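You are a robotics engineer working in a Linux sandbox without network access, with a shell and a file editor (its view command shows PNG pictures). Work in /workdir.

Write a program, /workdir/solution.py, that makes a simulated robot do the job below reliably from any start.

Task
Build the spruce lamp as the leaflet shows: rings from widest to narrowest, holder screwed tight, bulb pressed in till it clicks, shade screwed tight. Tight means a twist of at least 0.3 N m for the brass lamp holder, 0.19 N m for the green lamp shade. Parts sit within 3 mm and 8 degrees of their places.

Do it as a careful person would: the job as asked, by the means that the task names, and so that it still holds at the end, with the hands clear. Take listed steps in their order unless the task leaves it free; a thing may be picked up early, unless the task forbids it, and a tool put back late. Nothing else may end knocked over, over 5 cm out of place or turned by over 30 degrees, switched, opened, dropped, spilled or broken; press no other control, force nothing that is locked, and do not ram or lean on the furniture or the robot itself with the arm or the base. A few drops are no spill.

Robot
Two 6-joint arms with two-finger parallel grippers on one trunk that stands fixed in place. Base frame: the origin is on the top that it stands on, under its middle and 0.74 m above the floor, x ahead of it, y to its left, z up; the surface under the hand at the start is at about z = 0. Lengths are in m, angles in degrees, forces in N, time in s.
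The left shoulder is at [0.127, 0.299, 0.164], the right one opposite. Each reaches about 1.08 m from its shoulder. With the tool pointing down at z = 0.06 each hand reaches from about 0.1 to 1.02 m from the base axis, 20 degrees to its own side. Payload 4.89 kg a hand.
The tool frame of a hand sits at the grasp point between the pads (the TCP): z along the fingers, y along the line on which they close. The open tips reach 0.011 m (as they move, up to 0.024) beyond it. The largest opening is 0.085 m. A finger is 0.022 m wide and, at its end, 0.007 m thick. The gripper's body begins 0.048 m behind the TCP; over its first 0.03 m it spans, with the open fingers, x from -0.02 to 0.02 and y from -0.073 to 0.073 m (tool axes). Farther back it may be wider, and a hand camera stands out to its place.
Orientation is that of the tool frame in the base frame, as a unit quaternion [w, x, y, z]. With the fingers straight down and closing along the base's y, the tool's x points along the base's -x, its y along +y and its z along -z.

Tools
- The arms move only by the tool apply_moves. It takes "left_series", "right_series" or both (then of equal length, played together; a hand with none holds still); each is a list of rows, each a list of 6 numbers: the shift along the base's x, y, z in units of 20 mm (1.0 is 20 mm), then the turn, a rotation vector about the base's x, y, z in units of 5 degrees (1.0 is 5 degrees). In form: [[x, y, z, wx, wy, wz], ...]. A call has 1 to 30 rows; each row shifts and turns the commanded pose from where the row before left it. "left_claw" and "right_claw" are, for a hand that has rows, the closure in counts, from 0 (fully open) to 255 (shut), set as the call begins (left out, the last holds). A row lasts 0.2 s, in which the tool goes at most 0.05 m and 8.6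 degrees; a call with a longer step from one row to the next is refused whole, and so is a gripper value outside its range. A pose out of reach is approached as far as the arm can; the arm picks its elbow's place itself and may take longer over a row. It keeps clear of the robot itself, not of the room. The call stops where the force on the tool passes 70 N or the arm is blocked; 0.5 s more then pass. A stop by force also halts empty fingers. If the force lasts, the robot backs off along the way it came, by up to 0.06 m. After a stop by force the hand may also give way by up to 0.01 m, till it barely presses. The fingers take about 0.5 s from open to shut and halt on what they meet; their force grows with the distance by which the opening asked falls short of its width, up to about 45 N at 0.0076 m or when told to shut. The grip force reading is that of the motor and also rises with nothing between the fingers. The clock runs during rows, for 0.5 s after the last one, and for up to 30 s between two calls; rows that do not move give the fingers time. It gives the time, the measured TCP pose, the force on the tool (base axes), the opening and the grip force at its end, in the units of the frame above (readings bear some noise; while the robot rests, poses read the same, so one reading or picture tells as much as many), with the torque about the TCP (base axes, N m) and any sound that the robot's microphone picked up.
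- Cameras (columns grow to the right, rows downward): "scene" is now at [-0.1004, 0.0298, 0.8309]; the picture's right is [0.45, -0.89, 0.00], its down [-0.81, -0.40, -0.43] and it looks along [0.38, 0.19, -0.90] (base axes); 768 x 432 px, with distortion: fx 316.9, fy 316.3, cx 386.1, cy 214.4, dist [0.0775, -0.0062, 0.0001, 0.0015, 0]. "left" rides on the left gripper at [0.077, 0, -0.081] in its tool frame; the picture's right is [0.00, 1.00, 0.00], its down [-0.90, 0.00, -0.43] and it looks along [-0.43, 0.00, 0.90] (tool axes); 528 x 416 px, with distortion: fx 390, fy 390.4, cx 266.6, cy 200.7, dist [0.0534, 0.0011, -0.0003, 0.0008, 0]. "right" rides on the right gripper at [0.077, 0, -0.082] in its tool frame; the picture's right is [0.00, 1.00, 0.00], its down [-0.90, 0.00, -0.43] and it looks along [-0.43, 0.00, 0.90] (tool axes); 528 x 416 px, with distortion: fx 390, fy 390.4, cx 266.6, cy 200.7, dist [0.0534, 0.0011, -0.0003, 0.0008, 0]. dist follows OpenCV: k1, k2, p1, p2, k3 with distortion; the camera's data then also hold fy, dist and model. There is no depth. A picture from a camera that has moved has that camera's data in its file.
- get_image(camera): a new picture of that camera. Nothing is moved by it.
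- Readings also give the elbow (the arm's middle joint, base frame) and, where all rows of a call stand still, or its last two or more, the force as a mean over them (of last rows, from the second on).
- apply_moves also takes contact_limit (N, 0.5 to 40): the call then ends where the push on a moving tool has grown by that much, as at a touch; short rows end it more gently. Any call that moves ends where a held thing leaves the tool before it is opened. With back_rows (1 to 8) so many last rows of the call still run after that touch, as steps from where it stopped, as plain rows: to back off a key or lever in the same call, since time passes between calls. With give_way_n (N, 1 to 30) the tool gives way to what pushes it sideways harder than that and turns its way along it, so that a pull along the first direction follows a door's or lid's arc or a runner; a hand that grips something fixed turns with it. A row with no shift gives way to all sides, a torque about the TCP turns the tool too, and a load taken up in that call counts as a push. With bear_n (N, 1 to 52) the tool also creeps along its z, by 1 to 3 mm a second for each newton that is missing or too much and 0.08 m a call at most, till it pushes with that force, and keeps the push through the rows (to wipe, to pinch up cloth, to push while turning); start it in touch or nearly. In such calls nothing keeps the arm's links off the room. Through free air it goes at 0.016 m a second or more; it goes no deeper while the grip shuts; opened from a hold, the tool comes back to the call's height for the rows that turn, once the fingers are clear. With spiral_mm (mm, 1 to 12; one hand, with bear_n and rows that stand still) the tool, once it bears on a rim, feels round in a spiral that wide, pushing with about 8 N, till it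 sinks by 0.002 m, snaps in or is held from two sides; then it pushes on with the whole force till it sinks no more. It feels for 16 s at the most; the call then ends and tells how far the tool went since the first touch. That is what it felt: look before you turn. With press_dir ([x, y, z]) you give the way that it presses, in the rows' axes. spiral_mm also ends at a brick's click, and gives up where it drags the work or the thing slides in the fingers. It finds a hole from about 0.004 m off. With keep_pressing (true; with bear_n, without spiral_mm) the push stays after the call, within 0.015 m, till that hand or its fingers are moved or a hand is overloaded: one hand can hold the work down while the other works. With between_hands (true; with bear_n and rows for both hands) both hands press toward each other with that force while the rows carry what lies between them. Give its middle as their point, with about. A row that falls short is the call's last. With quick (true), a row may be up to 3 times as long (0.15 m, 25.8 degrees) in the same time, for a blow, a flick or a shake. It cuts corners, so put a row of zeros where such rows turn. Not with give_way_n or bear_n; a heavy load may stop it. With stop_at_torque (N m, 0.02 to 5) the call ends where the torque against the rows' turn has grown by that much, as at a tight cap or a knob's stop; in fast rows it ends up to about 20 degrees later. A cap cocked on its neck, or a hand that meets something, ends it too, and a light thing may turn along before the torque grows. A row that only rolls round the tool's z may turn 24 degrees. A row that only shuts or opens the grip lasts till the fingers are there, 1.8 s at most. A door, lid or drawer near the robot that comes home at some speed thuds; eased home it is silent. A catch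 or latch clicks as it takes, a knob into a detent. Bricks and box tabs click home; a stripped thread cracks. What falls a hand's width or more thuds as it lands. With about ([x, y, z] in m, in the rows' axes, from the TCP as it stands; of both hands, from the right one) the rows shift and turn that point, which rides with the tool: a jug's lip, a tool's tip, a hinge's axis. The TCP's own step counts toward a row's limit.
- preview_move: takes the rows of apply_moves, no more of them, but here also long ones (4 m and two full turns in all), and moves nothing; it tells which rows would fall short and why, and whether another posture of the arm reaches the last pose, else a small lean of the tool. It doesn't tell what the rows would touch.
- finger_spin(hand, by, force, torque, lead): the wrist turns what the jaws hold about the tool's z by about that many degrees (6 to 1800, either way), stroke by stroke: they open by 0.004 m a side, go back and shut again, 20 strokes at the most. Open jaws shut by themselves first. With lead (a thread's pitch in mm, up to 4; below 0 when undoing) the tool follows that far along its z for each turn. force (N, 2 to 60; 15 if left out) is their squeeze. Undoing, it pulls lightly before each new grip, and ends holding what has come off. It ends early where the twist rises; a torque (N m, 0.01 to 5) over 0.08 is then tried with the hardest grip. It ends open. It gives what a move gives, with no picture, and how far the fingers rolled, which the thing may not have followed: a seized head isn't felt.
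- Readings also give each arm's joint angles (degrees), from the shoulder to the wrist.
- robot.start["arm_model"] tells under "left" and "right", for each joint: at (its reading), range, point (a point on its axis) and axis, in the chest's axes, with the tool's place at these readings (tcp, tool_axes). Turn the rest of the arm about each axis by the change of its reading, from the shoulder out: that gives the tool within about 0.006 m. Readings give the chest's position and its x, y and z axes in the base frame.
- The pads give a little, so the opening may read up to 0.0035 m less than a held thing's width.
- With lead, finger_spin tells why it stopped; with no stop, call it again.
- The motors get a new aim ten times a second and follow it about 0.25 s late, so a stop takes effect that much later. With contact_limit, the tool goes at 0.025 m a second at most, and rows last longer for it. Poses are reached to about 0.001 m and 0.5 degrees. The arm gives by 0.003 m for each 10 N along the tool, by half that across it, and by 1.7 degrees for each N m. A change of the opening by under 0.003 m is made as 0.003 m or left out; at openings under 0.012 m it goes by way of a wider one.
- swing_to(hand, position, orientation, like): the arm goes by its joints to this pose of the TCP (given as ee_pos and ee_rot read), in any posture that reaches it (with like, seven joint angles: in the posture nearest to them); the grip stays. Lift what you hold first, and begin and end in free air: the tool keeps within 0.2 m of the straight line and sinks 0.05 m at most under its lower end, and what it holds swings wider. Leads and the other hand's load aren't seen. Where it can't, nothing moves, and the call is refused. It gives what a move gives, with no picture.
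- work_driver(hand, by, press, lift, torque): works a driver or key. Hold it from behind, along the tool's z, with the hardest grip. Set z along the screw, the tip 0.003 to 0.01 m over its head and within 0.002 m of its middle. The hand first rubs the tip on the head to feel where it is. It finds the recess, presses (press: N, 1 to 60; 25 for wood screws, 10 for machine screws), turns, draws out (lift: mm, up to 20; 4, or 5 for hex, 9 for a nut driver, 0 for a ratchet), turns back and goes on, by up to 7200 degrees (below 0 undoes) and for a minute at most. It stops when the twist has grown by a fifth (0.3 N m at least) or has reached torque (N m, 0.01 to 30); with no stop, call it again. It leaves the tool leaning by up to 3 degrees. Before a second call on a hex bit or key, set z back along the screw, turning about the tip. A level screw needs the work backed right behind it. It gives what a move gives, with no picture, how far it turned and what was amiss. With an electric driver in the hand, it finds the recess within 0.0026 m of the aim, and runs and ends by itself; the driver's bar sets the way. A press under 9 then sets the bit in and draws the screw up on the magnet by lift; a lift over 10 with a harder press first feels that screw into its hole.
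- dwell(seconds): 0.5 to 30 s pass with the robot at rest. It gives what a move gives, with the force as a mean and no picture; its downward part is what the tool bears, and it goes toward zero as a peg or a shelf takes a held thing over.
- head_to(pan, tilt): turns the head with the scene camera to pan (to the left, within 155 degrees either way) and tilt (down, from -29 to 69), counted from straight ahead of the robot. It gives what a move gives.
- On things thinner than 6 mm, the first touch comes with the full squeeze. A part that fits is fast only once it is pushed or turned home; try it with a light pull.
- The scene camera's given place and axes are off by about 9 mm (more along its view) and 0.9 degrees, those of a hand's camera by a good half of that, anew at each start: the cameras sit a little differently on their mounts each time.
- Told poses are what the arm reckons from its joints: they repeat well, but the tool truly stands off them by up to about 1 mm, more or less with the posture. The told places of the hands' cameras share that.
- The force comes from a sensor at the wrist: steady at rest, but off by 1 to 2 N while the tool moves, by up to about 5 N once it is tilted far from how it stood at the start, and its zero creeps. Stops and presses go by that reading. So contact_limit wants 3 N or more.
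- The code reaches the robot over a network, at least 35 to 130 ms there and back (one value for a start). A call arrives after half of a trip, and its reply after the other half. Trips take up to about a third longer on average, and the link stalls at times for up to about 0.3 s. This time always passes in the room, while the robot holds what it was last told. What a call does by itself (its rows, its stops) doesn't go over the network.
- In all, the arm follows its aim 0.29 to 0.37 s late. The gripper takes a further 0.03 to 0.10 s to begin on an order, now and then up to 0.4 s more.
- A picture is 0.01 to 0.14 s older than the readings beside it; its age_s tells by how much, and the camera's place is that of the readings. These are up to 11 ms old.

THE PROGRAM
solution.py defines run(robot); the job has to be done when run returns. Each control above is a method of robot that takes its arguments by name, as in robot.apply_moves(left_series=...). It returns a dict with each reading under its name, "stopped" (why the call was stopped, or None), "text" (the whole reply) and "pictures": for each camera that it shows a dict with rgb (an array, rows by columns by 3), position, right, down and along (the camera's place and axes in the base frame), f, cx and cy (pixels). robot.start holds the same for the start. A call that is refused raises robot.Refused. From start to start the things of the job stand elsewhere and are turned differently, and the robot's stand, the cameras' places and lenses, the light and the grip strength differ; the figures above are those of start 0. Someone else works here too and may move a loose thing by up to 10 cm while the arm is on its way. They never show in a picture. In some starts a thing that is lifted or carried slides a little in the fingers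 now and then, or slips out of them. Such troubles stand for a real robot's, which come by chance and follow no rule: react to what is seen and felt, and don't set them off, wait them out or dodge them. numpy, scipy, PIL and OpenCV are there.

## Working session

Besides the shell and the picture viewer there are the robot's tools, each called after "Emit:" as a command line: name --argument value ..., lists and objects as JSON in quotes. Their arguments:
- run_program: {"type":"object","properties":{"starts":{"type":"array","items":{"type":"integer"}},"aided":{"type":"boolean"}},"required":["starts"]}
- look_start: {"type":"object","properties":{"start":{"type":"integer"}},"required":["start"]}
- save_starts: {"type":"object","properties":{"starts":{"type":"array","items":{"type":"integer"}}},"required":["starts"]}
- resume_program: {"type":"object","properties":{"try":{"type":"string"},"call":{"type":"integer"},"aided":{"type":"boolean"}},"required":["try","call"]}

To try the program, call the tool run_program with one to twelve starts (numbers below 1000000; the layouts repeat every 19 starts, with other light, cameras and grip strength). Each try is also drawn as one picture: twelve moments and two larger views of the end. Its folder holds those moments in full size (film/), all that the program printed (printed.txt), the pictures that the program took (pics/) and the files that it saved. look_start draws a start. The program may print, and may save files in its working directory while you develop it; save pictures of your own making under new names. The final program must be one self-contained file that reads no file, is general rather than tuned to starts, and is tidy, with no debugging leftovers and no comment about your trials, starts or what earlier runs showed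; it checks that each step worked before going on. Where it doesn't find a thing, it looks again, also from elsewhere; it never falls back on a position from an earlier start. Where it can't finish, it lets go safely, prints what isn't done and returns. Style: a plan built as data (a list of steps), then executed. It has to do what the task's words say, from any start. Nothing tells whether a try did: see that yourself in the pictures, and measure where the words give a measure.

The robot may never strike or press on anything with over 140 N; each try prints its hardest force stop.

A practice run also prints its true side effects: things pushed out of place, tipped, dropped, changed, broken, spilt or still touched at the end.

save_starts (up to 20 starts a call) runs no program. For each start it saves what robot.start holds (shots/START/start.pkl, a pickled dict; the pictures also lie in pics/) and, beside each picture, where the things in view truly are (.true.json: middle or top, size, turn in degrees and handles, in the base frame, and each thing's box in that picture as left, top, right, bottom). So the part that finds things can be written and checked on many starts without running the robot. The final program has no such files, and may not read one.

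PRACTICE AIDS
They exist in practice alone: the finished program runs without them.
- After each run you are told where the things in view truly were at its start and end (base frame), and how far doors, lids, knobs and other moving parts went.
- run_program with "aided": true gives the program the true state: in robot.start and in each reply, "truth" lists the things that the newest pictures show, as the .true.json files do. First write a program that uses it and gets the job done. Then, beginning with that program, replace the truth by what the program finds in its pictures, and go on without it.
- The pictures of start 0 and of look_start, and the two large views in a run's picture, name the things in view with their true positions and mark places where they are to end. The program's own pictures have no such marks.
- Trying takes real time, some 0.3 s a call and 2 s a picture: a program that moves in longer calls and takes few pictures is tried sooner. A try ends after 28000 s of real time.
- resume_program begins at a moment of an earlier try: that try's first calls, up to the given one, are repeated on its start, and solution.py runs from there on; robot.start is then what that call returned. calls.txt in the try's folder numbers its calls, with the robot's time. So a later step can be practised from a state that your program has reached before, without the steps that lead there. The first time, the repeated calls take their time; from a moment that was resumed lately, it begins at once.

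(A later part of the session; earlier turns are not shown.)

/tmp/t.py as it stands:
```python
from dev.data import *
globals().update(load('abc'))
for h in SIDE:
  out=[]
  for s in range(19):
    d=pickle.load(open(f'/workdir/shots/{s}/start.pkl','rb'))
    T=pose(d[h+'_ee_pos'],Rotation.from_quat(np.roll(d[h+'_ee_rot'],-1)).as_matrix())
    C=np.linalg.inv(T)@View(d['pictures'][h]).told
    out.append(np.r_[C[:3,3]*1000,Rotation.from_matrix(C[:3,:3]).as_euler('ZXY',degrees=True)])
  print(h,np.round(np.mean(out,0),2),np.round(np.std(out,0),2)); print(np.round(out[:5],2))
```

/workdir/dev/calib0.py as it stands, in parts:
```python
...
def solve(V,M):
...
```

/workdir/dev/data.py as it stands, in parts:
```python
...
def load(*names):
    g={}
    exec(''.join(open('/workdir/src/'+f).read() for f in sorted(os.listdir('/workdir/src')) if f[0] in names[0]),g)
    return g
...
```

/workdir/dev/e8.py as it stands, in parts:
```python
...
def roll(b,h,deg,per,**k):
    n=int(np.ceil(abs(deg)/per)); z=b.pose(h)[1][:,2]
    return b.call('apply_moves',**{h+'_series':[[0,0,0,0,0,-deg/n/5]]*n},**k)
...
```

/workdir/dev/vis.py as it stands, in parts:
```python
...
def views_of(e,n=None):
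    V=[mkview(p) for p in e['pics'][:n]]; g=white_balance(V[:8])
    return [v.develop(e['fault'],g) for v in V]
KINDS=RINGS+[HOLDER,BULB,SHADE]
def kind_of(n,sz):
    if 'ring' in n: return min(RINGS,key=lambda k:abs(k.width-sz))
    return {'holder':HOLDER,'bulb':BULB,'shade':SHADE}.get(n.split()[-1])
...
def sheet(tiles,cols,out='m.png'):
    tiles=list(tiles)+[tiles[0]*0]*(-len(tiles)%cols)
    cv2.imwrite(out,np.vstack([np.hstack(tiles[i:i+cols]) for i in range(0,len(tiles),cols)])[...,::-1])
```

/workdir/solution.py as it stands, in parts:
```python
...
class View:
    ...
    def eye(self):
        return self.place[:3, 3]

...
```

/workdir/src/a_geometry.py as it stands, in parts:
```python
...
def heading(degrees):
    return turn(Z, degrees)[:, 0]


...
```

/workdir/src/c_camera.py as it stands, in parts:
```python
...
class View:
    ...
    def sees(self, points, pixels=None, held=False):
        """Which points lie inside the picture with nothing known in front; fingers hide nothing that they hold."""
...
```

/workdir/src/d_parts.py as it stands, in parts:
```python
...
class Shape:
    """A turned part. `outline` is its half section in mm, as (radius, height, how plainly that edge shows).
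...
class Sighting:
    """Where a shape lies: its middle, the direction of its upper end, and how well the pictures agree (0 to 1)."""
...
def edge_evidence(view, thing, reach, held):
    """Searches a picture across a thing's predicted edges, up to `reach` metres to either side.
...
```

```bash
cd /workdir; cat src/c_camera.py src/d_parts.py
```

```text
# ----------------------------------------------------------------------------- pictures

WOOD_TINT = np.array([0.285, 0, -0.25])


def ramp(x, zero, one):
    return np.clip((x - zero) / (one - zero), 0, 1)


def sample(image, pixels):
    """Values of an image at a two-dimensional array of pixels."""
    return cv2.remap(image, pixels.astype(np.float32), None, cv2.INTER_LINEAR, borderMode=cv2.BORDER_REPLICATE)


def white_balance(views):
    """Channel gains that give the wooden table its known tint."""
    logs = np.log(np.vstack([cv2.blur(view.rgb, (5, 5))[::4, ::4].reshape(-1, 3) for view in views]) + 4.0)
    tint = logs - logs[:, 1:2]
    wood = (np.abs(tint - WOOD_TINT).max(1) < 0.15) & (np.abs(logs[:, 1] - np.log(130)) < 0.35)
    return np.exp(WOOD_TINT - np.median(tint[wood], 0)) if wood.sum() > 200 else np.ones(3)


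class View:
    """A picture with its camera. `tool` is the hand's pose and `blockers` are balls that may hide things."""

    def __init__(self, picture, tool=None, opening=None, blockers=np.zeros((0, 4))):
        axes = np.array([picture["right"], picture["down"], picture["along"]]).T
        self.told = self.place = pose(picture["position"], Rotation.from_matrix(axes).as_matrix())
        self.rgb = np.asarray(picture["rgb"])
        self.focal = np.array([picture["f"], picture.get("fy", picture["f"])])
        self.middle = np.array([picture["cx"], picture["cy"]])
        self.lens = np.array(picture.get("dist", np.zeros(5)), float)
        self.tool, self.opening, self.blockers = tool, opening, blockers
        self.colours = self.shading = self.free_range = None

    def develop(self, fault, gains):
        """Corrects the camera's pose and colours, and works out the maps that the finders use."""
        self.place = self.told @ fault
        image = self.rgb.astype(np.float32) * gains.astype(np.float32)
        self.shading = np.sqrt(cv2.GaussianBlur(image, (0, 0), 0.7) + 10)
        r, g, b = np.moveaxis(cv2.GaussianBlur(image, (0, 0), 0.9) + 4, -1, 0)
        red, blue = np.log(r / g), np.log(b / g)
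        yellow = ramp(blue + 0.9 * red, -0.1, -0.24) * ramp(red, -0.02, 0.06) * ramp(g, 15, 30)
        warm = ramp(red - blue + 0.16 * ramp(g, 170, 235), 0.28, 0.44)
        green = ramp(g - r, 3, 10) * ramp(blue, 0.15, 0.05)
        lean = cv2.GaussianBlur((g - b) / (g + 26), (0, 0), 1.3)
        usual = np.median(lean[green > 0.9]) if (green > 0.9).mean() > 0.15 else 0.048
        pale = np.maximum(ramp(lean - np.clip(usual, 0.038, 0.056), 0.008, 0.024), ramp(g, 135, 165))
        white = (1 - warm) * ramp(red, -0.1, -0.04) * ramp(g, 45, 70)
        self.colours = dict(white=white, yellow=yellow, wood=warm * (1 - yellow), green=green, pale=green * pale,
                            bulb=np.maximum(white, yellow), black=ramp(g, 85, 65) * (1 - green) * (1 - warm))
        self.free_range = self.range_to_blockers()
        return self

    def range_to_blockers(self):
        """For each pixel, how far its ray goes before it meets a blocker or a finger."""
        height, width = self.rgb.shape[:2]
        coarse = np.mgrid[2:height:4, 2:width:4][::-1]
        rays = self.bearings(coarse.reshape(2, -1).T) @ self.place[:3, :3].T
        offsets = self.blockers[:, :3] - self.eye
        along = rays @ offsets.T
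        room = self.blockers[:, 3] ** 2 - (offsets ** 2).sum(1) + along ** 2
        ranges = np.where((room > 0) & (along > 0), along - np.sqrt(np.abs(room)), 9).min(1, initial=9)
        ranges = cv2.resize(ranges.reshape(coarse.shape[1:]).astype(np.float32), (width, height),
                            interpolation=cv2.INTER_NEAREST)
        if self.tool is not None:
            tip = tip_reach(self.opening)
            for side in (-1, 1):
                corners = [[x, side * (self.opening / 2 + y), tip + z] for x in (-0.0125, 0.0125)
                           for y, z in ((-0.001, 0.001), (0.009, 0.001), (0.022, -0.02), (0.024, -0.05), (0, -0.05))]
                hull = cv2.convexHull(self.project(apply(self.tool, corners)).round().astype(np.int32))
                cv2.fillConvexPoly(ranges, hull, 0)
        return ranges

    @property
    def eye(self):
        return self.place[:3, 3]

    def project(self, points):
        """Pixels of points; those behind the camera or far off its axis land far outside the picture."""
        local = (np.asarray(points) - self.eye) @ self.place[:3, :3]
        depth = np.maximum(local[..., 2], 0.25 * np.hypot(local[..., 0], local[..., 1]) + 1e-9)
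        x, y = local[..., 0] / depth, local[..., 1] / depth
        k1, k2, p1, p2 = self.lens[:4]
        r2 = np.minimum(x * x + y * y, 3)
        bend = 1 + k1 * r2 + k2 * r2 * r2
        bent = np.stack([x * bend + 2 * p1 * x * y + p2 * (r2 + 2 * x * x),
                         y * bend + 2 * p2 * x * y + p1 * (r2 + 2 * y * y)], -1)
        return bent * self.focal + self.middle

    def bearings(self, pixels):
        """Unit rays through pixels, in the camera's axes."""
        flat = ((np.asarray(pixels, float) - self.middle) / self.focal).reshape(-1, 1, 2)
        flat = cv2.undistortPoints(flat, np.eye(3), self.lens).reshape(-1, 2)
        return unit(np.c_[flat, np.ones(len(flat))])

    def sees(self, points, pixels=None, held=False):
        """Which points lie inside the picture with nothing known in front; fingers hide nothing that they hold."""
        pixels = self.project(points) if pixels is None else pixels
        limit = np.array(self.rgb.shape[1::-1]) - 3
        inside = np.all((pixels >= 2) & (pixels <= limit), axis=-1)
        if held:
            return inside
        cells = np.clip(pixels, 0, limit).astype(int)
        return inside & (np.linalg.norm(points - self.eye, axis=-1) < self.free_range[cells[..., 1], cells[..., 0]])


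def plane_grid(frame, length, width, step):
    """Points that cover a rectangle in the x-y plane of a frame."""
    u, v = np.meshgrid(np.arange(-length / 2, length / 2, step), np.arange(-width / 2, width / 2, step))
    return apply(frame, np.stack([u, v, np.zeros_like(u)], -1))


def colour_votes(views, grid, colours, least_views=1):
    """For each colour, the share of the views that show it at each point of a grid."""
    votes, count = np.zeros((len(colours), *grid.shape[:2])), np.zeros(grid.shape[:2])
    for view in views:
        pixels = view.project(grid)
        seen = view.sees(grid, pixels)
        count += seen
        votes += [sample(view.colours[colour], pixels) * seen for colour in colours]
    return votes / np.maximum(count, least_views)


def feature_matches(views):
    """Rows of (view, other view, bearing, other bearing, on wood) for features that two views share."""
    detector = cv2.SIFT_create(1500, contrastThreshold=0.006, edgeThreshold=15)
    found, rows = [], []
    for view in views:
        mask = cv2.erode(np.uint8(view.free_range > 1), np.ones((25, 25)))
        keys, marks = detector.detectAndCompute(cv2.cvtColor(view.rgb, cv2.COLOR_RGB2GRAY), mask)
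        pixels = np.array([key.pt for key in keys] or [[0, 0]]) - 0.25
        wood = sample(cv2.blur(view.colours["wood"], (9, 9)), pixels[None])[0] > 0.7
        found.append((view.bearings(pixels), marks if len(keys) > 1 else None, wood))
    for i, (bearings, marks, wood) in enumerate(found):
        for j, (other_bearings, other_marks, _) in enumerate(found[:i]):
            if marks is not None and other_marks is not None:
                rows += [(i, j, *bearings[a.queryIdx], *other_bearings[a.trainIdx], wood[a.queryIdx])
                         for a, b in cv2.BFMatcher().knnMatch(marks, other_marks, k=2) if a.distance < 0.8 * b.distance]
    return np.array(rows).reshape(-1, 9)


def calibrate(views):
    """The error of a hand camera's told pose, from features in several views, and those features' places.

    Rays to a feature must meet, and rays to the table's grain must meet at the table's height.
    """
    matches = feature_matches(views)
    told = np.array([view.told for view in views])
    first, second, wood = matches[:, 0].astype(int), matches[:, 1].astype(int), matches[:, 8] > 0

    def fault(x):
        return pose(x[:3] / 1000, Rotation.from_rotvec(x[3:], degrees=True).as_matrix())

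    def misses(x):
        places = told @ fault(x)
        (a, da), (b, db) = [(places[k, :3, 3], np.einsum("nij,nj->ni", places[k, :3, :3], matches[:, c:c + 3]))
                            for k, c in ((first, 2), (second, 5))]
        normal = np.cross(da, db)
        square = (normal ** 2).sum(1) + 1e-9
        points = a + da * ((np.cross(b - a, db) * normal).sum(1) / square)[:, None]
        on_table = (a - da * a[:, 2:] / da[:, 2:]) - (b - db * b[:, 2:] / db[:, 2:])
        return 1000 * on_table[:, :2], 1000 * ((b - a) * normal).sum(1) / np.sqrt(square), points

    x = np.zeros(6)
    for gate, scale in ((40, 5), (8, 1.5), (2.5, 0.5)):
        on_table, apart, points = misses(x)
        grain = wood & (np.linalg.norm(on_table, axis=1) < gate) & (points[:, 2] < 0.02)
        free = ~wood & (np.abs(apart) < gate) & (np.abs(points[:, 2] - 0.14) < 0.16)

        def residuals(guess):
            on_table, apart, _ = misses(guess)
            return np.r_[on_table[grain].ravel(), apart[free], guess * [0.06, 0.06, 0.06, 0.6, 0.6, 0.6]]

        x = least_squares(residuals, x, loss="cauchy", f_scale=scale).x
    if grain.sum() < 40:
        raise Setback("too little of the table's grain is seen to calibrate the hand camera")
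    return fault(x), misses(x)[2][free]


# ----------------------------------------------------------------------------- the parts and their outlines


class Shape:
    """A turned part. `outline` is its half section in mm, as (radius, height, how plainly that edge shows).

    It runs anticlockwise from the lower inner corner; heights count from the part's middle.
    """

    CELL = 0.00025

    def __init__(self, colour, outline):
        self.colour = colour
        self.corners = np.array(outline, float)[:, :2] / 1000
        self.plainness = np.array(outline, float)[:, 2]
        self.radius, self.half = self.corners.max(0)
        size = (int(2 * self.half / self.CELL) + 17, int(self.radius / self.CELL) + 9)
        section = cv2.fillPoly(np.zeros(size, np.uint8), [self.cells(*self.corners.T).T.astype(np.int32)], 1)
        self.section = cv2.erode(section, np.ones((3, 3))) > 0
        self.known_edges = {}

    def cells(self, radius, height):
        return np.round(np.array([radius, height + self.half + 8 * self.CELL]) / self.CELL).astype(int)

    def blocks(self, points, directions, steps):
        """Whether the material is met at these distances along rays from points."""
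        way = points[:, None] + directions[:, None] * steps[:, None]
        columns, rows = self.cells(np.hypot(way[..., 0], way[..., 1]), way[..., 2])
        height, width = self.section.shape
        return self.section[np.clip(rows, 0, height - 1), np.clip(columns, 0, width - 1)].any(1)

    def edges(self, elevation, distance):
        """Points, tangents, weights and is-it-the-silhouette of the edges seen from an eye in the x-z plane."""
        key = (round(elevation / 3), round(np.log(distance) * 5))
        if key not in self.known_edges:
            self.known_edges[key] = self.trace(turn(Y, -3 * key[0])[:, 0] * np.exp(key[1] / 5))
        return self.known_edges[key]

    def trace(self, eye):
        points, tangents, weights = [], [], []
        for (r, h), (r1, h1), plain in zip(self.corners, np.roll(self.corners, -1, 0), self.plainness):
            if r > 0:
                around = np.linspace(0, 2 * np.pi, int(np.clip(2000 * r, 20, 55)), endpoint=False)
                points += [np.c_[r * np.cos(around), r * np.sin(around), np.full(len(around), h)]]
                tangents += [np.c_[-np.sin(around), np.cos(around), 0 * around]]
                weights += [np.full(len(around), plain)]
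            cosine = (r + (r1 - r) * (eye[2] - h) / (h1 - h)) / (eye[0] + 1e-9) if h1 > h else 1
            if abs(cosine) < 1:
                count = int(np.clip((h1 - h) / 0.002, 2, 14))
                for sine in np.array([-1, 1]) * np.sqrt(1 - cosine ** 2):
                    a, b = np.array([[r * cosine, r * sine, h], [r1 * cosine, r1 * sine, h1]])
                    points += [np.linspace(a, b, 2 * count + 1)[1::2]]
                    tangents += [np.tile(unit(b - a), (count, 1))]
                    weights += [np.zeros(count)]
        points, tangents, weights = np.vstack(points), np.vstack(tangents), np.concatenate(weights)
        rays = unit(eye - points)
        across = np.cross(tangents, rays)
        steps = np.arange(0.0006, 2 * np.hypot(self.radius, self.half), 0.0008)
        ahead, behind = [self.blocks(points + side * 0.0009 * unit(across), rays, np.r_[-steps, steps])
                         for side in (1, -1)]
        outer = ahead != behind
        tangents[ahead] *= -1
        weights = np.where(outer, np.maximum(weights, 1), weights)
        keep = ~self.blocks(points, rays, steps) & (weights > 0) & (np.linalg.norm(across, axis=1) > 0.15)
        return points[keep], tangents[keep], weights[keep], outer[keep]


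@dataclass(eq=False)
class Kind:
    """A part of the kit: its shape, the width and heights at which it is held, and its middle's height when built."""

    name: str
    shape: Shape
    width: float
    band: tuple
    seat: float


def ring_shape(diameter):
    r = 500 * diameter
    return Shape("white", [(5.4, -8, 2), (r - 0.8, -8, 1), (r - 2.4, 0, 0), (r - 1.6, 0, 0), (r - 3.4, 8, 0.7),
                           (5.4, 8, 2)])


BOARD_SIZE, BOARD_TOP = (0.6, 0.26), 0.012
FOOT_SIZE, FOOT_TOP, POST_TOP = (0.09, 0.09), 0.034, 0.144
RINGS = [Kind(f"ring {k + 1}", ring_shape(diameter), diameter, (-0.008, 0.008), FOOT_TOP + 0.008 + 0.016 * k)
         for k, diameter in enumerate((0.059, 0.0525, 0.046, 0.0395, 0.033, 0.0265))]
HOLDER = Kind("holder", Shape("yellow", [(5, -14, 1), (20, -14, 0.5), (20, 0, 0.7), (15, 0, 0.3), (15, 14, 1.5),
                                         (6, 14, 1.5), (6, 4, 0), (0, 4, 0), (0, 0, 0), (5, 0, 0)]),
              0.04, (-0.014, 0), 0.144)
BULB = Kind("bulb", Shape("bulb", [(0, -21, 0), (4.5, -21, 1), (4.5, -13, 0), (9, -13, 1), (9, -5, 1), (9, 15, 0),
                                   (4.5, 21, 0), (0, 21, 0)]), 0.018, (-0.006, 0.016), 0.17)
SHADE = Kind("shade", Shape("pale", [(15, -30, 0.5), (20, -30, 0.5), (28, -15, 0), (28, 30, 1.5), (25, 30, 1.5),
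                                     (25, -14, 0), (18, -22, 0), (15, -22, 0)]), 0.056, (-0.006, 0.03), 0.174)
STAND = Shape("black", [(5, -4, 0), (12, -4, 0), (12, 4, 1), (5, 4, 0.5)])
POST_END = Shape("yellow", [(0, -6, 0), (5, -6, 0), (5, 5, 0), (4.3, 6, 1), (0, 6, 0)])


@dataclass
class Sighting:
    """Where a shape lies: its middle, the direction of its upper end, and how well the pictures agree (0 to 1)."""

    shape: Shape
    centre: np.ndarray
    axis: np.ndarray
    score: float = 0.0

    @property
    def solid(self):
        return Cylinder(self.centre, self.axis, self.shape.radius, self.shape.half)

    def moved(self, T):
        return Sighting(self.shape, apply(T, self.centre), T[:3, :3] @ self.axis, self.score)


def edge_evidence(view, thing, reach, held):
    """Searches a picture across a thing's predicted edges, up to `reach` metres to either side.

    Returns the edge points, the direction in which each can be measured, how far off each was found,
    its weight, and the agreement of the whole outline; or None where too little of it is in view.
    """
    toward = view.eye - thing.centre
    distance = np.linalg.norm(toward)
    sideways = unit(np.cross(thing.axis, toward) + 1e-9 * frame_about(thing.axis)[:, 0])
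    axes = np.c_[np.cross(sideways, thing.axis), sideways, thing.axis]
    points, tangents, weights, outer = thing.shape.edges(90 - angle_between(thing.axis, toward), distance)
    points = points @ axes.T + thing.centre
    across = unit(np.cross(tangents @ axes.T, view.eye - points))
    pixels, beside = view.project(np.array([points, points + 0.001 * across]))
    seen = view.sees(points, pixels, held)
    if seen.mean() < 0.45 or not (seen & outer).any():
        return None
    points, across, pixels, weights, outer = [a[seen] for a in (points, across, pixels, weights, outer)]
    normal = beside[seen] - pixels
    per_metre = 1000 * np.linalg.norm(normal, axis=1)
    span = max(reach * per_metre.mean(), 2)
    stride = max(span / 12, 0.7)
    steps = stride * np.arange(-int(span / stride) - 2, int(span / stride) + 3)
    way = pixels[:, None] + steps[:, None] * unit(normal)[:, None]
    shading, colour = sample(view.shading, way), sample(view.colours[thing.shape.colour], way)
    change = (shading[:, 2:] - shading[:, :-2]) / 2
    tint = change - change.mean(-1, keepdims=True)
    strength = np.sqrt(change.mean(-1) ** 2 + 4 * (tint ** 2).sum(-1))
    fall = (colour[:, :-2] - colour[:, 2:]) / 2
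    strength = np.where(outer[:, None], np.maximum(strength * (0.4 + np.clip(5 * fall, -0.3, 0.6)), 0), strength)
    best = (np.sqrt(strength) * np.exp(-0.5 * (steps[1:-1] / span) ** 2))[:, 1:-1].argmax(1) + 1
    before, peak, after = [strength[np.arange(len(best)), best + k] for k in (-1, 0, 1)]
    nudge = np.clip(0.5 * (after - before) / np.maximum(2 * peak - before - after, 1e-6), -1, 1)
    found = steps[1:-1][best] + stride * nudge
    clear = ramp(peak, 0.03, 0.2) * (peak >= np.maximum(before, after))
    slack = np.maximum(0.0008 * per_metre, 1)
    agreement = np.average(clear / (1 + (found / slack) ** 2), weights=weights)
    probes = pixels[outer, None] + (np.array([-1, 1]) * (1.5 + 0.001 * per_metre.mean()))[:, None] * unit(normal)[outer, None]
    inside, outside = sample(view.colours[thing.shape.colour], probes).mean(0)
    return points, across, found / per_metre, weights * clear, per_metre.mean(), (agreement + inside - outside) / 2


def fit(thing, views, reaches=(0.004, 0.003, 0.002, 0.0015, 0.0015), shift=0.02, tilt=60.0, axes=None, held=False):
    """Moves a thing till its edges lie on those in the views.

    `shift` (along `axes`) and `tilt` (about their first two) say how far it may be off where it is believed to be.
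    """
    start, axes = thing, frame_about(thing.axis) if axes is None else axes
    pivots = np.array([unit(np.cross(np.cross(thing.axis, a), thing.axis)) for a in axes.T[:2]])
    prior = 1 / np.r_[np.broadcast_to(shift, 3), np.radians(np.broadcast_to(tilt, 2))] ** 2
    x = np.zeros(5)
    for reach in reaches:
        normal, right, scores = np.diag(prior), -prior * x, []
        for view in views:
            evidence = edge_evidence(view, thing, reach, held)
            if evidence is None:
                continue
            points, across, off, weights, per_metre, score = evidence
            slopes = np.c_[across @ axes, np.cross(points - thing.centre, across) @ pivots.T]
            noise = np.hypot(0.7 / per_metre, 0.0003)
            weights = weights / (1 + (off / max(reach / 2, noise)) ** 2) * 20 / len(off) / noise ** 2
            normal, right = normal + slopes.T * weights @ slopes, right + slopes.T @ (weights * off)
            scores.append(score)
        if not scores:
            return Sighting(start.shape, start.centre, start.axis, 0.0)
        x = x + np.linalg.solve(normal, right)
        thing = Sighting(start.shape, start.centre + axes @ x[:3],
                         Rotation.from_rotvec(x[3:] @ pivots).apply(start.axis), float(np.mean(scores)))
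    return thing
```

```bash
cd /workdir; cat src/f_motion.py; cat dev/collect2.py; cat dev/vis.py dev/data.py; cat dev/t.py
```

```text
# ----------------------------------------------------------------------------- moving an arm

ROW_SHIFT, ROW_TURN, ROWS_PER_CALL = 0.02, 5.0, 30
STILL = [0.0] * 6
NO_LOAD = np.zeros((0, 4))


def row(shift=(0, 0, 0), spin=(0, 0, 0)):
    return [float(v) for v in np.r_[np.divide(shift, ROW_SHIFT), np.divide(spin, ROW_TURN)]]


class Arm:
    """One arm with its gripper and camera. It keeps track of the commanded pose, which rows add to."""

    def __init__(self, cell, hand):
        self.cell, self.hand = cell, hand
        self.aim = self.pose
        self.fault = None
        self.load = NO_LOAD

    def reading(self, name):
        return np.array(self.cell.readings[f"{self.hand}_{name}"], float)

    @property
    def pose(self):
        return pose(self.reading("ee_pos"), Rotation.from_quat(np.roll(self.reading("ee_rot"), -1)).as_matrix())

    @property
    def joints(self):
        return np.delete(self.reading("joint angles"), 2)

    @property
    def opening(self):
        return float(self.reading("gripper_width"))

    def look(self):
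        picture = self.cell.robot.get_image(camera=self.hand)["pictures"][self.hand]
        return View(picture, self.hand, self.pose, self.opening, self.fault)

    def send(self, rows, **options):
        """Plays rows in one call and returns why it stopped, if it did."""
        reply = self.cell.robot.apply_moves(**{f"{self.hand}_series": rows}, **options)
        self.cell.readings = reply
        if reply["stopped"] or "bear_n" in options or "out of reach" in reply["text"]:
            self.aim = self.pose
        return reply["stopped"]

    def follow(self, poses, step=0.045, **options):
        """Goes through poses along straight lines; returns why it stopped on the way, if it did."""
        rows, start = [], self.aim
        for T in poses:
            shift, spin = difference(start, T)
            count = int(max(np.linalg.norm(shift) / step, np.linalg.norm(spin) / 8.3)) + 1
            rows += [row(shift / count, spin / count)] * count
            start = T
        rows.append(STILL)
        self.aim = start
        for first in range(0, len(rows), ROWS_PER_CALL):
            stop = self.send(rows[first:first + ROWS_PER_CALL], **options)
            if stop or self.aim is not start:
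                return stop or (None if self.near(start) else "the pose is out of reach")
        return None

    def near(self, T):
        shift, spin = difference(self.pose, T)
        return np.linalg.norm(shift) < 0.003 and np.linalg.norm(spin) < 2

    def go(self, *poses, **options):
        stop = self.follow(poses, **options)
        if stop:
            raise Setback(f"the {self.hand} hand stopped on its way: {stop}")

    def set_opening(self, opening):
        counts = int(np.clip(round(255 * (1 - opening / FULL_OPENING)), 0, 255))
        self.send([STILL], **{f"{self.hand}_claw": counts})

    def fits(self, joints, balls, solids, margin, other_joints=None):
        """Whether the arm, with these balls on its tool, keeps off the solids and the robot itself."""
        if joints is None:
            return False
        trunk, forearm, wrist = arm_balls(self.hand, joints)
        tool = carried(tool_pose(self.hand, joints), balls)
        if other_joints is None:
            other_joints = self.cell.arms[OTHER[self.hand]].joints
        other = np.vstack(arm_balls(OTHER[self.hand], other_joints))
        whole = np.vstack([trunk, forearm, wrist, tool])
        return (clearance(tool, solids) > margin and clearance(np.vstack([forearm, wrist]), solids) > 0.015
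                and clearance(whole, MAST) > 0.004 and ball_gap(tool, trunk) > 0.024
                and ball_gap(wrist, trunk) > 0.036 and ball_gap(whole, other) > 0.018)

    def reaches(self, poses):
        """Asks the robot whether it could go through these poses from where it stands."""
        picks = np.unique(np.linspace(0, len(poses) - 1, ROWS_PER_CALL).round().astype(int))
        stops = [self.aim] + [poses[k] for k in picks]
        rows = [row(*difference(A, B)) for A, B in zip(stops, stops[1:])]
        try:
            return "fall short" not in self.cell.robot.preview_move(**{f"{self.hand}_series": rows})["text"]
        except self.cell.robot.Refused:
            return False

    def joint_line(self, start, end):
        """Joint angles between two postures, about one row apart."""
        coarse = [tool_pose(self.hand, q) for q in np.linspace(start, end, 9)]
        pace = max(max(np.linalg.norm(shift) / 0.042, np.linalg.norm(spin) / 7.8)
                   for shift, spin in map(difference, coarse, coarse[1:]))
        return list(np.linspace(start, end, int(8 * pace) + 2)[1:])

    def route(self, T):
        """Poses of a free way to T: direct if that is clear, else by way of raised poses. None if there is none."""
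        start, end = self.joints, joints_for(self.hand, T)
        if end is None:
            return None
        balls = np.vstack([hand_balls(self.opening), self.load])
        solids = self.cell.solids()
        room = [clearance(carried(place, balls), solids) for place in (self.aim, T)]
        margin = min(0.02, min(room) - 0.002)
        upright = (start + end) / 2
        upright[1:5] = -5, 85, 80, 90
        ways = [[]]
        for height in (0.14, 0.22, 0.28, 0.34, 0.4):
            ways.append([joints_for(self.hand, shifted(place, (height - place[2, 3]) * Z))
                         for place in (self.aim, T) if place[2, 3] < height - 0.005])
        ways += [way[:1] + [upright] + way[1:] for way in ways]
        for way in ways:
            if any(q is None for q in way):
                continue
            stops = [start] + way + [end]
            line = [q for a, b in zip(stops, stops[1:]) for q in self.joint_line(a, b)]
            halves = (np.array(line) + np.array([start] + line[:-1])) / 2
            if all(self.fits(q, balls, solids, margin) for q in [*line[:-1], *halves[1:]]):
                poses = [tool_pose(self.hand, q) for q in line[:-1]] + [T]
                if self.reaches(poses):
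                    return poses
        return None

    def travel(self, T):
        poses = self.route(T)
        if poses is None:
            raise Setback(f"the {self.hand} hand has no free way to {np.round(T[:3, 3], 2)}")
        self.go(*poses)

    def park(self):
        if np.abs(self.joints - PARKED[self.hand]).max() > 3:
            self.travel(tool_pose(self.hand, PARKED[self.hand]))


import pickle,sys,time
BOARD_TOP=0.012
def rough_board(view):
    step=0.004
    grid=ground_grid(pose([0.35,0,BOARD_TOP]),1.1,1.6,step); px=view.project(grid)
    r,g,b=np.moveaxis(sample(cv2.GaussianBlur(view.rgb,(0,0),1),px).astype(float)+5,-1,0)
    green=(g>1.06*r)&(g>0.95*b)&view.shows(px)
    green=ndimage.binary_opening(green,iterations=2)
    labels,count=ndimage.label(ndimage.binary_dilation(green,iterations=1))
    best=np.argmax(np.bincount(labels[green]))
    points=grid[green&(labels==best)][:,:2].astype(np.float32)
    (x,y),(a,b),ang=cv2.minAreaRect(points)
    if a<b: a,b,ang=b,a,ang+90
    return pose([x,y,BOARD_TOP],turn(Z,(ang+45)%180-45)),(ang+45)%180-45
class Cell:
    def __init__(s,robot):
        s.robot=robot; s.readings=robot.start; s.log=[]; s.truth={}
        s.arms={h:Arm(s,h) for h in SIDE}
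    def look(s,arm,tag):
        r=s.robot.get_image(camera=arm.hand)
        s.log.append(dict(tag=tag,hand=arm.hand,pic=r['pictures'][arm.hand],tool=arm.pose,opening=arm.opening,truth=r.get('truth')))
        for t in r['truth']: s.truth[(t['name'],t['size'][0])]=t
    def solids(s):
        out=[Box(pose([0,0,-1]),(3,3,1))]
        for (n,_),t in s.truth.items():
            c=np.array(t['centre'])
            if 'leaflet' in n:
                F=pose(c,turn(Z,t['yaw']+180)@turn(X,36)); out.append(Box(F@pose([0,-0.1,0]),(0.21,0.1,0.165)))
            elif 'foot' in n: out+=[Box(pose([*c[:2],0.017],turn(Z,t['yaw'])),(0.054,0.054,0.017)),Cylinder(c,Z,0.006,0.066)]
            elif 'board' in n: out.append(Box(pose([*c[:2],0.006],turn(Z,t['yaw'])),(0.3,0.13,0.006)))
            elif max(t['size'])<0.07: out.append(Cylinder(c,Z,np.linalg.norm(t['size'][1:])/2,t['foot_top_z'][1]-c[2]))
        return out
def run(robot):
    sys.stdout=open('log.txt','w')
    c=Cell(robot); L,R=c.arms['left'],c.arms['right']
    B,yaw=rough_board(View(robot.start['pictures']['scene']))
    for a in (R,L): a.go(shifted(a.aim,max(0.35-a.aim[2,3],0)*Z))
    R.park()
    for u,v,dy,z in [(0.27,-0.02,-180,0.32),(0.06,-0.03,-180,0.32),(-0.13,-0.03,-180,0.32),(-0.12,-0.04,-90,0.32),(-0.28,-0.02,0,0.32),(-0.09,-0.03,0,0.32),(0.1,-0.02,0,0.32),(0.1,-0.02,-90,0.32)]:
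        p=apply(B,[u,v,0]); p[2]=z
        try: L.travel(pose(p,pointing_down(yaw+dy))); c.look(L,'survey')
        except Setback as e: print(e)
    rng=np.random.default_rng(1)
    for (n,sz),t in sorted(c.truth.items(),key=lambda kv:-kv[1]['centre'][1]):
        if max(t['size'])>0.07 and 'foot' not in n: continue
        got=0
        for k in range(30):
            cen=np.array(t['centre'])+(0.05*Z if 'foot' in n else 0)
            Rr=turn(heading(rng.uniform(0,360)),0 if k<8 else 30)@pointing_down(rng.uniform(-180,180))
            T=pose(cen-Rr[:,2]*(0.085+0.05*got),Rr)
            q=joints_for('left',T)
            if not L.fits(q,hand_balls(0.085),c.solids(),0.012) or (got and abs(q[5]-L.joints[5])>120): continue
            try: L.travel(T); c.look(L,f'{n} {sz}'); got+=1
            except Setback as e: print(e)
            if got==2: break
        print(n,sz,got,c.readings['clock'])
    pickle.dump(dict(log=c.log,start=dict(robot.start),truth=list(c.truth.values())),open('log.pkl','wb')); sys.stdout.flush()
from data import *
globals().update(load('abcde'))
np.set_printoptions(suppress=True,precision=2,linewidth=200)
CAM=pose([0.0778,0,-0.0806],Rotation.from_euler('ZXY',[90,-25.48,0],degrees=True).as_matrix())
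def mkview(p,opening=0.085,hand='left'):
    v=View(p); T=v.told@np.linalg.inv(CAM); q=joints_for(hand,T)
    return View(p,T,opening,arm_balls(hand,q)[0] if q is not None else np.zeros((0,4)))
def views_of(e,n=None):
    V=[mkview(p) for p in e['pics'][:n]]; g=white_balance(V[:8])
    return [v.develop(e['fault'],g) for v in V]
KINDS=RINGS+[HOLDER,BULB,SHADE]
def kind_of(n,sz):
    if 'ring' in n: return min(RINGS,key=lambda k:abs(k.width-sz))
    return {'holder':HOLDER,'bulb':BULB,'shade':SHADE}.get(n.split()[-1])
def draw(v,things,size=130,scale=2,held=False,centre=None):
    c=v.project(things[0].centre if centre is None else centre); l,t=np.round(c-size/2).astype(int)
    M=np.array([[scale,0,(-l+0.5)*scale-0.5],[0,scale,(-t+0.5)*scale-0.5]],float)
    im=cv2.warpAffine(v.rgb,M,(int(size*scale),)*2,flags=cv2.INTER_CUBIC)
    for th,col in zip(things,[(255,0,0),(0,0,255),(255,0,255)]):
        ev=edge_evidence(v,th,0.0015,held)
        if ev is None: continue
        for p in v.project(ev[0])@M[:,:2].T+M[:,2]: cv2.circle(im,tuple((p*16).round().astype(int)),14,col,-1,cv2.LINE_AA,4)
    return im
def sheet(tiles,cols,out='m.png'):
    tiles=list(tiles)+[tiles[0]*0]*(-len(tiles)%cols)
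    cv2.imwrite(out,np.vstack([np.hstack(tiles[i:i+cols]) for i in range(0,len(tiles),cols)])[...,::-1])
import glob,json,pickle,os,re,sys,time
def load(*names):
    g={}
    exec(''.join(open('/workdir/src/'+f).read() for f in sorted(os.listdir('/workdir/src')) if f[0] in names[0]),g)
    return g
def pictures(folder,cam='left'):
    import cv2,numpy as np
    out=[]
    for f in sorted(glob.glob(f'{folder}/pics/*_{cam}.json')):
        p=json.load(open(f)); p['rgb']=cv2.imread(f[:-4]+'png')[...,::-1].copy(); p['file']=f[:-4]+'png'; out.append(p)
    return out
def truth(layout):
    seen={}
    L=[t for c in ['scene','left','right'] for t in json.load(open(f'/workdir/shots/{layout}/pics/000_{c}.true.json'))['things']]
    for f in glob.glob(f'/workdir/runs/01[014]_start{layout}/log.pkl'):
        L+=[t for e in pickle.load(open(f,'rb'))['log'] for t in e['truth']]
    for t in L:
        if 'size' in t: seen[(t['name'],t['size'][0])]=t
    return seen
from vis import *
D=pickle.load(open('dev/set1.pkl','rb'))
tiles=[]
for lay in [14,8]:
    e=D[lay]; V=views_of(e)
    for (n,sz),t in e['truth'].items():
        k=kind_of(n,sz)
        if k is None or (t['tilt'] and k is not BULB): continue
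        c=np.array(t['centre']); W=sorted([v for v in V if v.sees(c)],key=lambda v:np.linalg.norm(v.eye-c))[:4]
        t0=time.time()
        f=max([fit(Sighting(k.shape,c,a),W) for a in ([heading(t['yaw']+90),heading(t['yaw']-90)] if k is BULB else [Z])],key=lambda f:f.score)
        print(lay,k.name,(f.centre-c)*1000,round(angle_between(f.axis,Z),1),round(f.score,2),round(time.time()-t0,3))
        tiles.append(draw(W[0],[f],160,1.6))
sheet(tiles,6)
```

```bash
cd /workdir; ls; ls dev runs
```

```text
dev
m.png
m_0.png
m_12.png
m_18.png
m_6.png
mont.py
pics
runs
shots
solution.py
src
start0
summ.py
t1.py
dev:
base.py
calib0.py
collect1.py
collect2.py
data.py
e1.py
e10.py
e11.py
e2.py
e3.py
e4.py
e5.py
e6.py
e7.py
e8.py
set1.pkl
simple.py
t.py
vis.py

runs:
002_start0
003_start0
004_start14
005_start14
006_start14
007_start14
008_start14
009_start14
010_start0
010_start1
010_start5
010_start7
011_start1
012_start1
012_start8
013_start0
013_start14
013_start15
013_start16
013_start18
013_start2
013_start3
013_start5
013_start6
013_start7
013_start8
013_start9
```

View /workdir/start0/pics/000_scene.png

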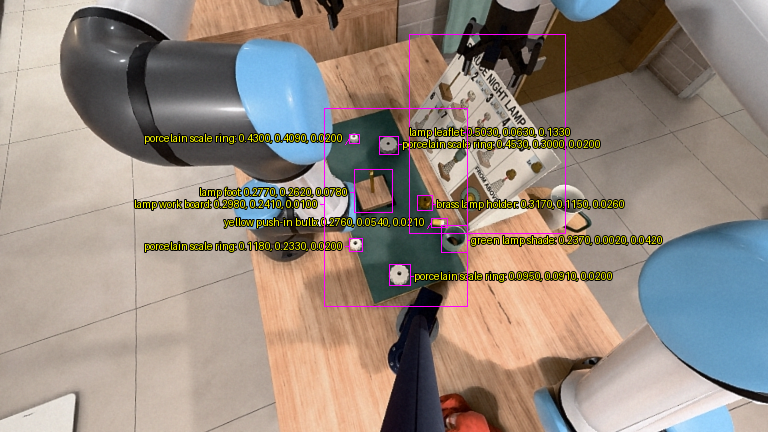

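```bash
cd /workdir; cat > dev/t.py <<'E'
from vis import *
D=pickle.load(open('dev/set1.pkl','rb'))
for lay,e in D.items():
    print(lay,len(e['pics']),e['dir'],len(e['truth']))
e=D[7]
for k,t in e['truth'].items(): print(k,{a:b for a,b in t.items() if a not in('name','box')})
sheet([cv2.resize(p['rgb'],None,fx=0.8,fy=0.8,interpolation=cv2.INTER_AREA) for p in e['pics'][:8]],4)
E
python dev/t.py
```

```text
1 8 runs/010_start1 12
0 23 runs/013_start0 12
14 28 runs/013_start14 12
15 5 runs/013_start15 12
16 19 runs/013_start16 12
18 23 runs/013_start18 10
2 5 runs/013_start2 12
3 5 runs/013_start3 10
5 23 runs/013_start5 12
6 23 runs/013_start6 12
7 22 runs/013_start7 12
8 27 runs/013_start8 9
9 22 runs/013_start9 12
('porcelain scale ring', 0.059) {'centre': [0.586, 0.386, 0.016], 'size': [0.059, 0.059, 0.016], 'yaw': -13.0, 'tilt': 17, 'foot_top_z': [-0.003, 0.036]}
('porcelain scale ring', 0.052) {'centre': [0.014, 0.159, 0.018], 'size': [0.052, 0.052, 0.016], 'yaw': -95.0, 'tilt': 24, 'foot_top_z': [-0.005, 0.04]}
('porcelain scale ring', 0.046) {'centre': [0.486, 0.48, 0.019], 'size': [0.046, 0.046, 0.016], 'yaw': 60.0, 'tilt': 32, 'foot_top_z': [-0.003, 0.041]}
('porcelain scale ring', 0.04) {'centre': [0.51, 0.279, 0.02], 'size': [0.04, 0.04, 0.016], 'yaw': -159.0, 'tilt': 0, 'foot_top_z': [0.012, 0.028]}
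('porcelain scale ring', 0.033) {'centre': [0.206, 0.131, 0.02], 'size': [0.033, 0.033, 0.016], 'yaw': 89.0, 'tilt': 0, 'foot_top_z': [0.012, 0.028]}
('porcelain scale ring', 0.027) {'centre': [0.436, 0.376, 0.02], 'size': [0.027, 0.027, 0.016], 'yaw': -30.0, 'tilt': 0, 'foot_top_z': [0.012, 0.028]}
('brass lamp holder', 0.04) {'centre': [0.373, 0.215, 0.026], 'size': [0.04, 0.04, 0.028], 'yaw': -9.0, 'tilt': 0, 'foot_top_z': [0.012, 0.04]}
('yellow push-in bulb', 0.018) {'centre': [0.267, 0.037, 0.021], 'size': [0.018, 0.018, 0.042], 'yaw': 104.0, 'tilt': 90, 'foot_top_z': [0.01, 0.032]}
('green lamp shade', 0.056) {'centre': [0.342, 0.04, 0.034], 'size': [0.056, 0.056, 0.06], 'yaw': -32.0, 'tilt': 50, 'foot_top_z': [-0.011, 0.08]}
('lamp leaflet', 0.42) {'centre': [0.494, 0.013, 0.133], 'size': [0.42, 0.193, 0.265], 'yaw': -138.0, 'tilt': 0, 'foot_top_z': [0.0, 0.265]}
('lamp work board', 0.6) {'centre': [0.298, 0.236, 0.01], 'size': [0.6, 0.26, 0.02], 'yaw': -137.0, 'tilt': 0, 'foot_top_z': [0.0, 0.02]}
('lamp foot', 0.09) {'centre': [0.277, 0.258, 0.078], 'size': [0.09, 0.09, 0.132], 'yaw': -137.0, 'tilt': 0, 'foot_top_z': [0.012, 0.144]}
```

View /workdir/m.png

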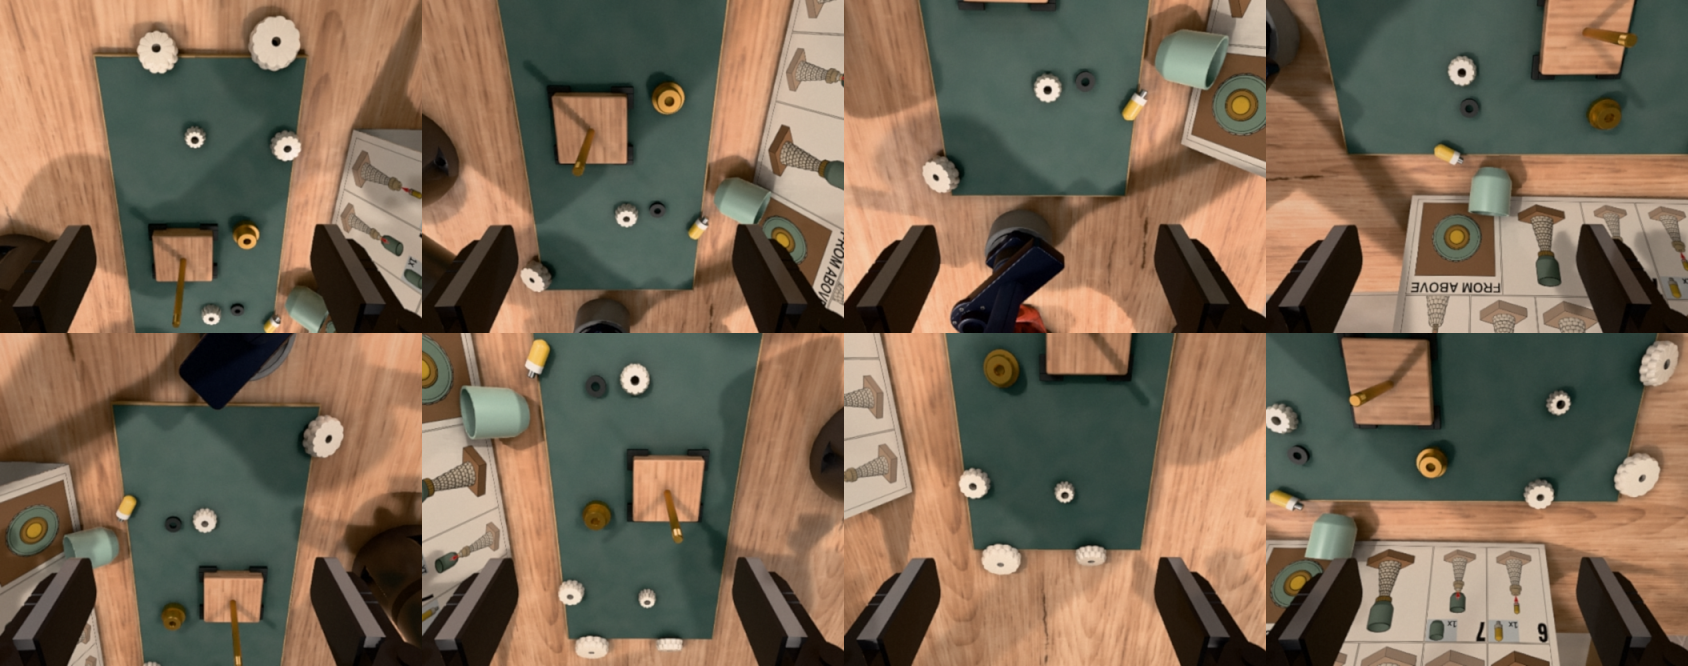

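```bash
cd /workdir; cat > dev/tune.py <<'E'
from vis import *
D=pickle.load(open('dev/set1.pkl','rb'))
cases={k.name:[] for k in KINDS}
for lay in [0,14,16,18,5,6,7,8,9]:
    e=D[lay]; V=views_of(e)
    for (n,sz),t in e['truth'].items():
        k=kind_of(n,sz)
        if k is None or (t['tilt'] and k is not BULB) or (k is BULB and (t['tilt']!=90 or abs(t['centre'][2]-0.021)>0.0006)): continue
        c=np.array(t['centre']); W=sorted([v for v in V if v.sees(c)],key=lambda v:np.linalg.norm(v.eye-c))[:6]
        cases[k.name].append((c,t,W))
for k in KINDS:
    S=k.shape; C=S.corners.copy()
    for it in range(4):
        S=Shape(S.colour,np.c_[C*1000,S.plainness]); A=[];b=[];w=[];sc=[]
        for c,t,W in cases[k.name]:
            if k is BULB:
                f=max([fit(Sighting(S,c,a),W,shift=(0.01,0.01,0.01)) for a in [heading(t['yaw']+90),heading(t['yaw']-90)]],key=lambda f:f.score)
            else: f=fit(Sighting(S,c,Z),W,shift=(0.01,0.01,1e-5),tilt=0.01,axes=np.eye(3))
            sc.append(f.score)
            for v in W:
                ev=edge_evidence(v,f,0.0015,False)
                if ev is None: continue
                P,ac,off,wt,pm,_=ev
                h=(P-f.centre)@f.axis; rad=P-f.centre-h[:,None]*f.axis; r=np.linalg.norm(rad,axis=1); rad/=r[:,None]+1e-9
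                Q=np.c_[r,h]; N=np.roll(C,-1,0)-C
                s=np.clip(((Q[:,None]-C)*N).sum(-1)/((N**2).sum(1)+1e-12),0,1); d=np.linalg.norm(Q[:,None]-C-s[...,None]*N,axis=-1); j=d.argmin(1); s=s[np.arange(len(j)),j]
                M=np.zeros((len(j),len(C),2)); g=np.c_[(ac*rad).sum(1),ac@f.axis]
                M[np.arange(len(j)),j]+=(1-s)[:,None]*g; M[np.arange(len(j)),(j+1)%len(C)]+=s[:,None]*g
                A.append(M.reshape(len(j),-1)); b.append(off); w.append(wt*(pm/2000)**2/(1+(off/0.0007)**2))
        A=np.vstack(A);b=np.concatenate(b);w=np.concatenate(w)
        H=A.T*w@A; x=np.linalg.solve(H+2*np.eye(len(H)),A.T@(w*b)); C=C+x.reshape(-1,2)
    print(k.name,len(sc),round(np.mean(sc),3),[(round(r*1000,1),round(h*1000,1),int(i)) for (r,h),i in zip(C.tolist(),np.diag(H)[1::2])])
E
python dev/tune.py
```

```text
ring 1 5 0.74 [(5.7, -8.9, 15), (29.7, -7.0, 16), (27.1, 0.0, 0), (29.5, -0.7, 5), (27.0, 7.7, 64), (5.1, 8.1, 81)]
ring 2 4 0.698 [(5.3, -7.7, 7), (26.4, -6.7, 10), (23.9, 0.0, 0), (26.2, -0.2, 3), (23.8, 7.9, 34), (5.1, 8.4, 34)]
ring 3 6 0.734 [(5.5, -8.4, 16), (23.2, -7.1, 25), (20.7, 0.0, 0), (23.1, -0.3, 6), (20.7, 7.7, 77), (5.1, 8.3, 121)]
ring 4 7 0.762 [(5.6, -8.6, 25), (20.0, -6.8, 30), (17.6, 0.1, 0), (19.6, 0.4, 7), (17.4, 7.7, 89), (5.2, 8.3, 160)]
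ring 5 8 0.751 [(5.7, -9.1, 17), (16.8, -6.7, 23), (14.1, -0.0, 0), (16.6, -0.0, 6), (14.3, 7.9, 71), (5.1, 8.2, 157)]
ring 6 7 0.76 [(5.8, -9.0, 22), (13.5, -7.4, 20), (10.5, -0.1, 0), (13.2, 0.2, 3), (11.1, 7.8, 54), (5.1, 8.2, 155)]
holder 7 0.678 [(5.0, -14.0, 0), (19.5, -12.6, 17), (19.9, -0.8, 35), (14.9, -0.6, 6), (14.1, 14.1, 64), (5.9, 13.7, 84), (6.0, 4.0, 0), (0.0, 4.0, 0), (0.0, 0.0, 0), (5.0, 0.0, 0)]
bulb 8 0.769 [(0.0, -21.0, 0), (3.8, -21.0, 106), (4.2, -13.0, 0), (9.0, -12.9, 111), (9.3, -4.4, 89), (9.1, 15.4, 35), (3.6, 20.3, 99), (-0.0, 21.0, 7)]
shade 7 0.713 [(15.8, -29.0, 11), (20.3, -30.0, 5), (28.1, -15.6, 18), (28.1, 29.9, 135), (25.2, 30.2, 127), (25.0, -14.0, 0), (18.0, -22.0, 0), (15.1, -21.7, 0)]
```

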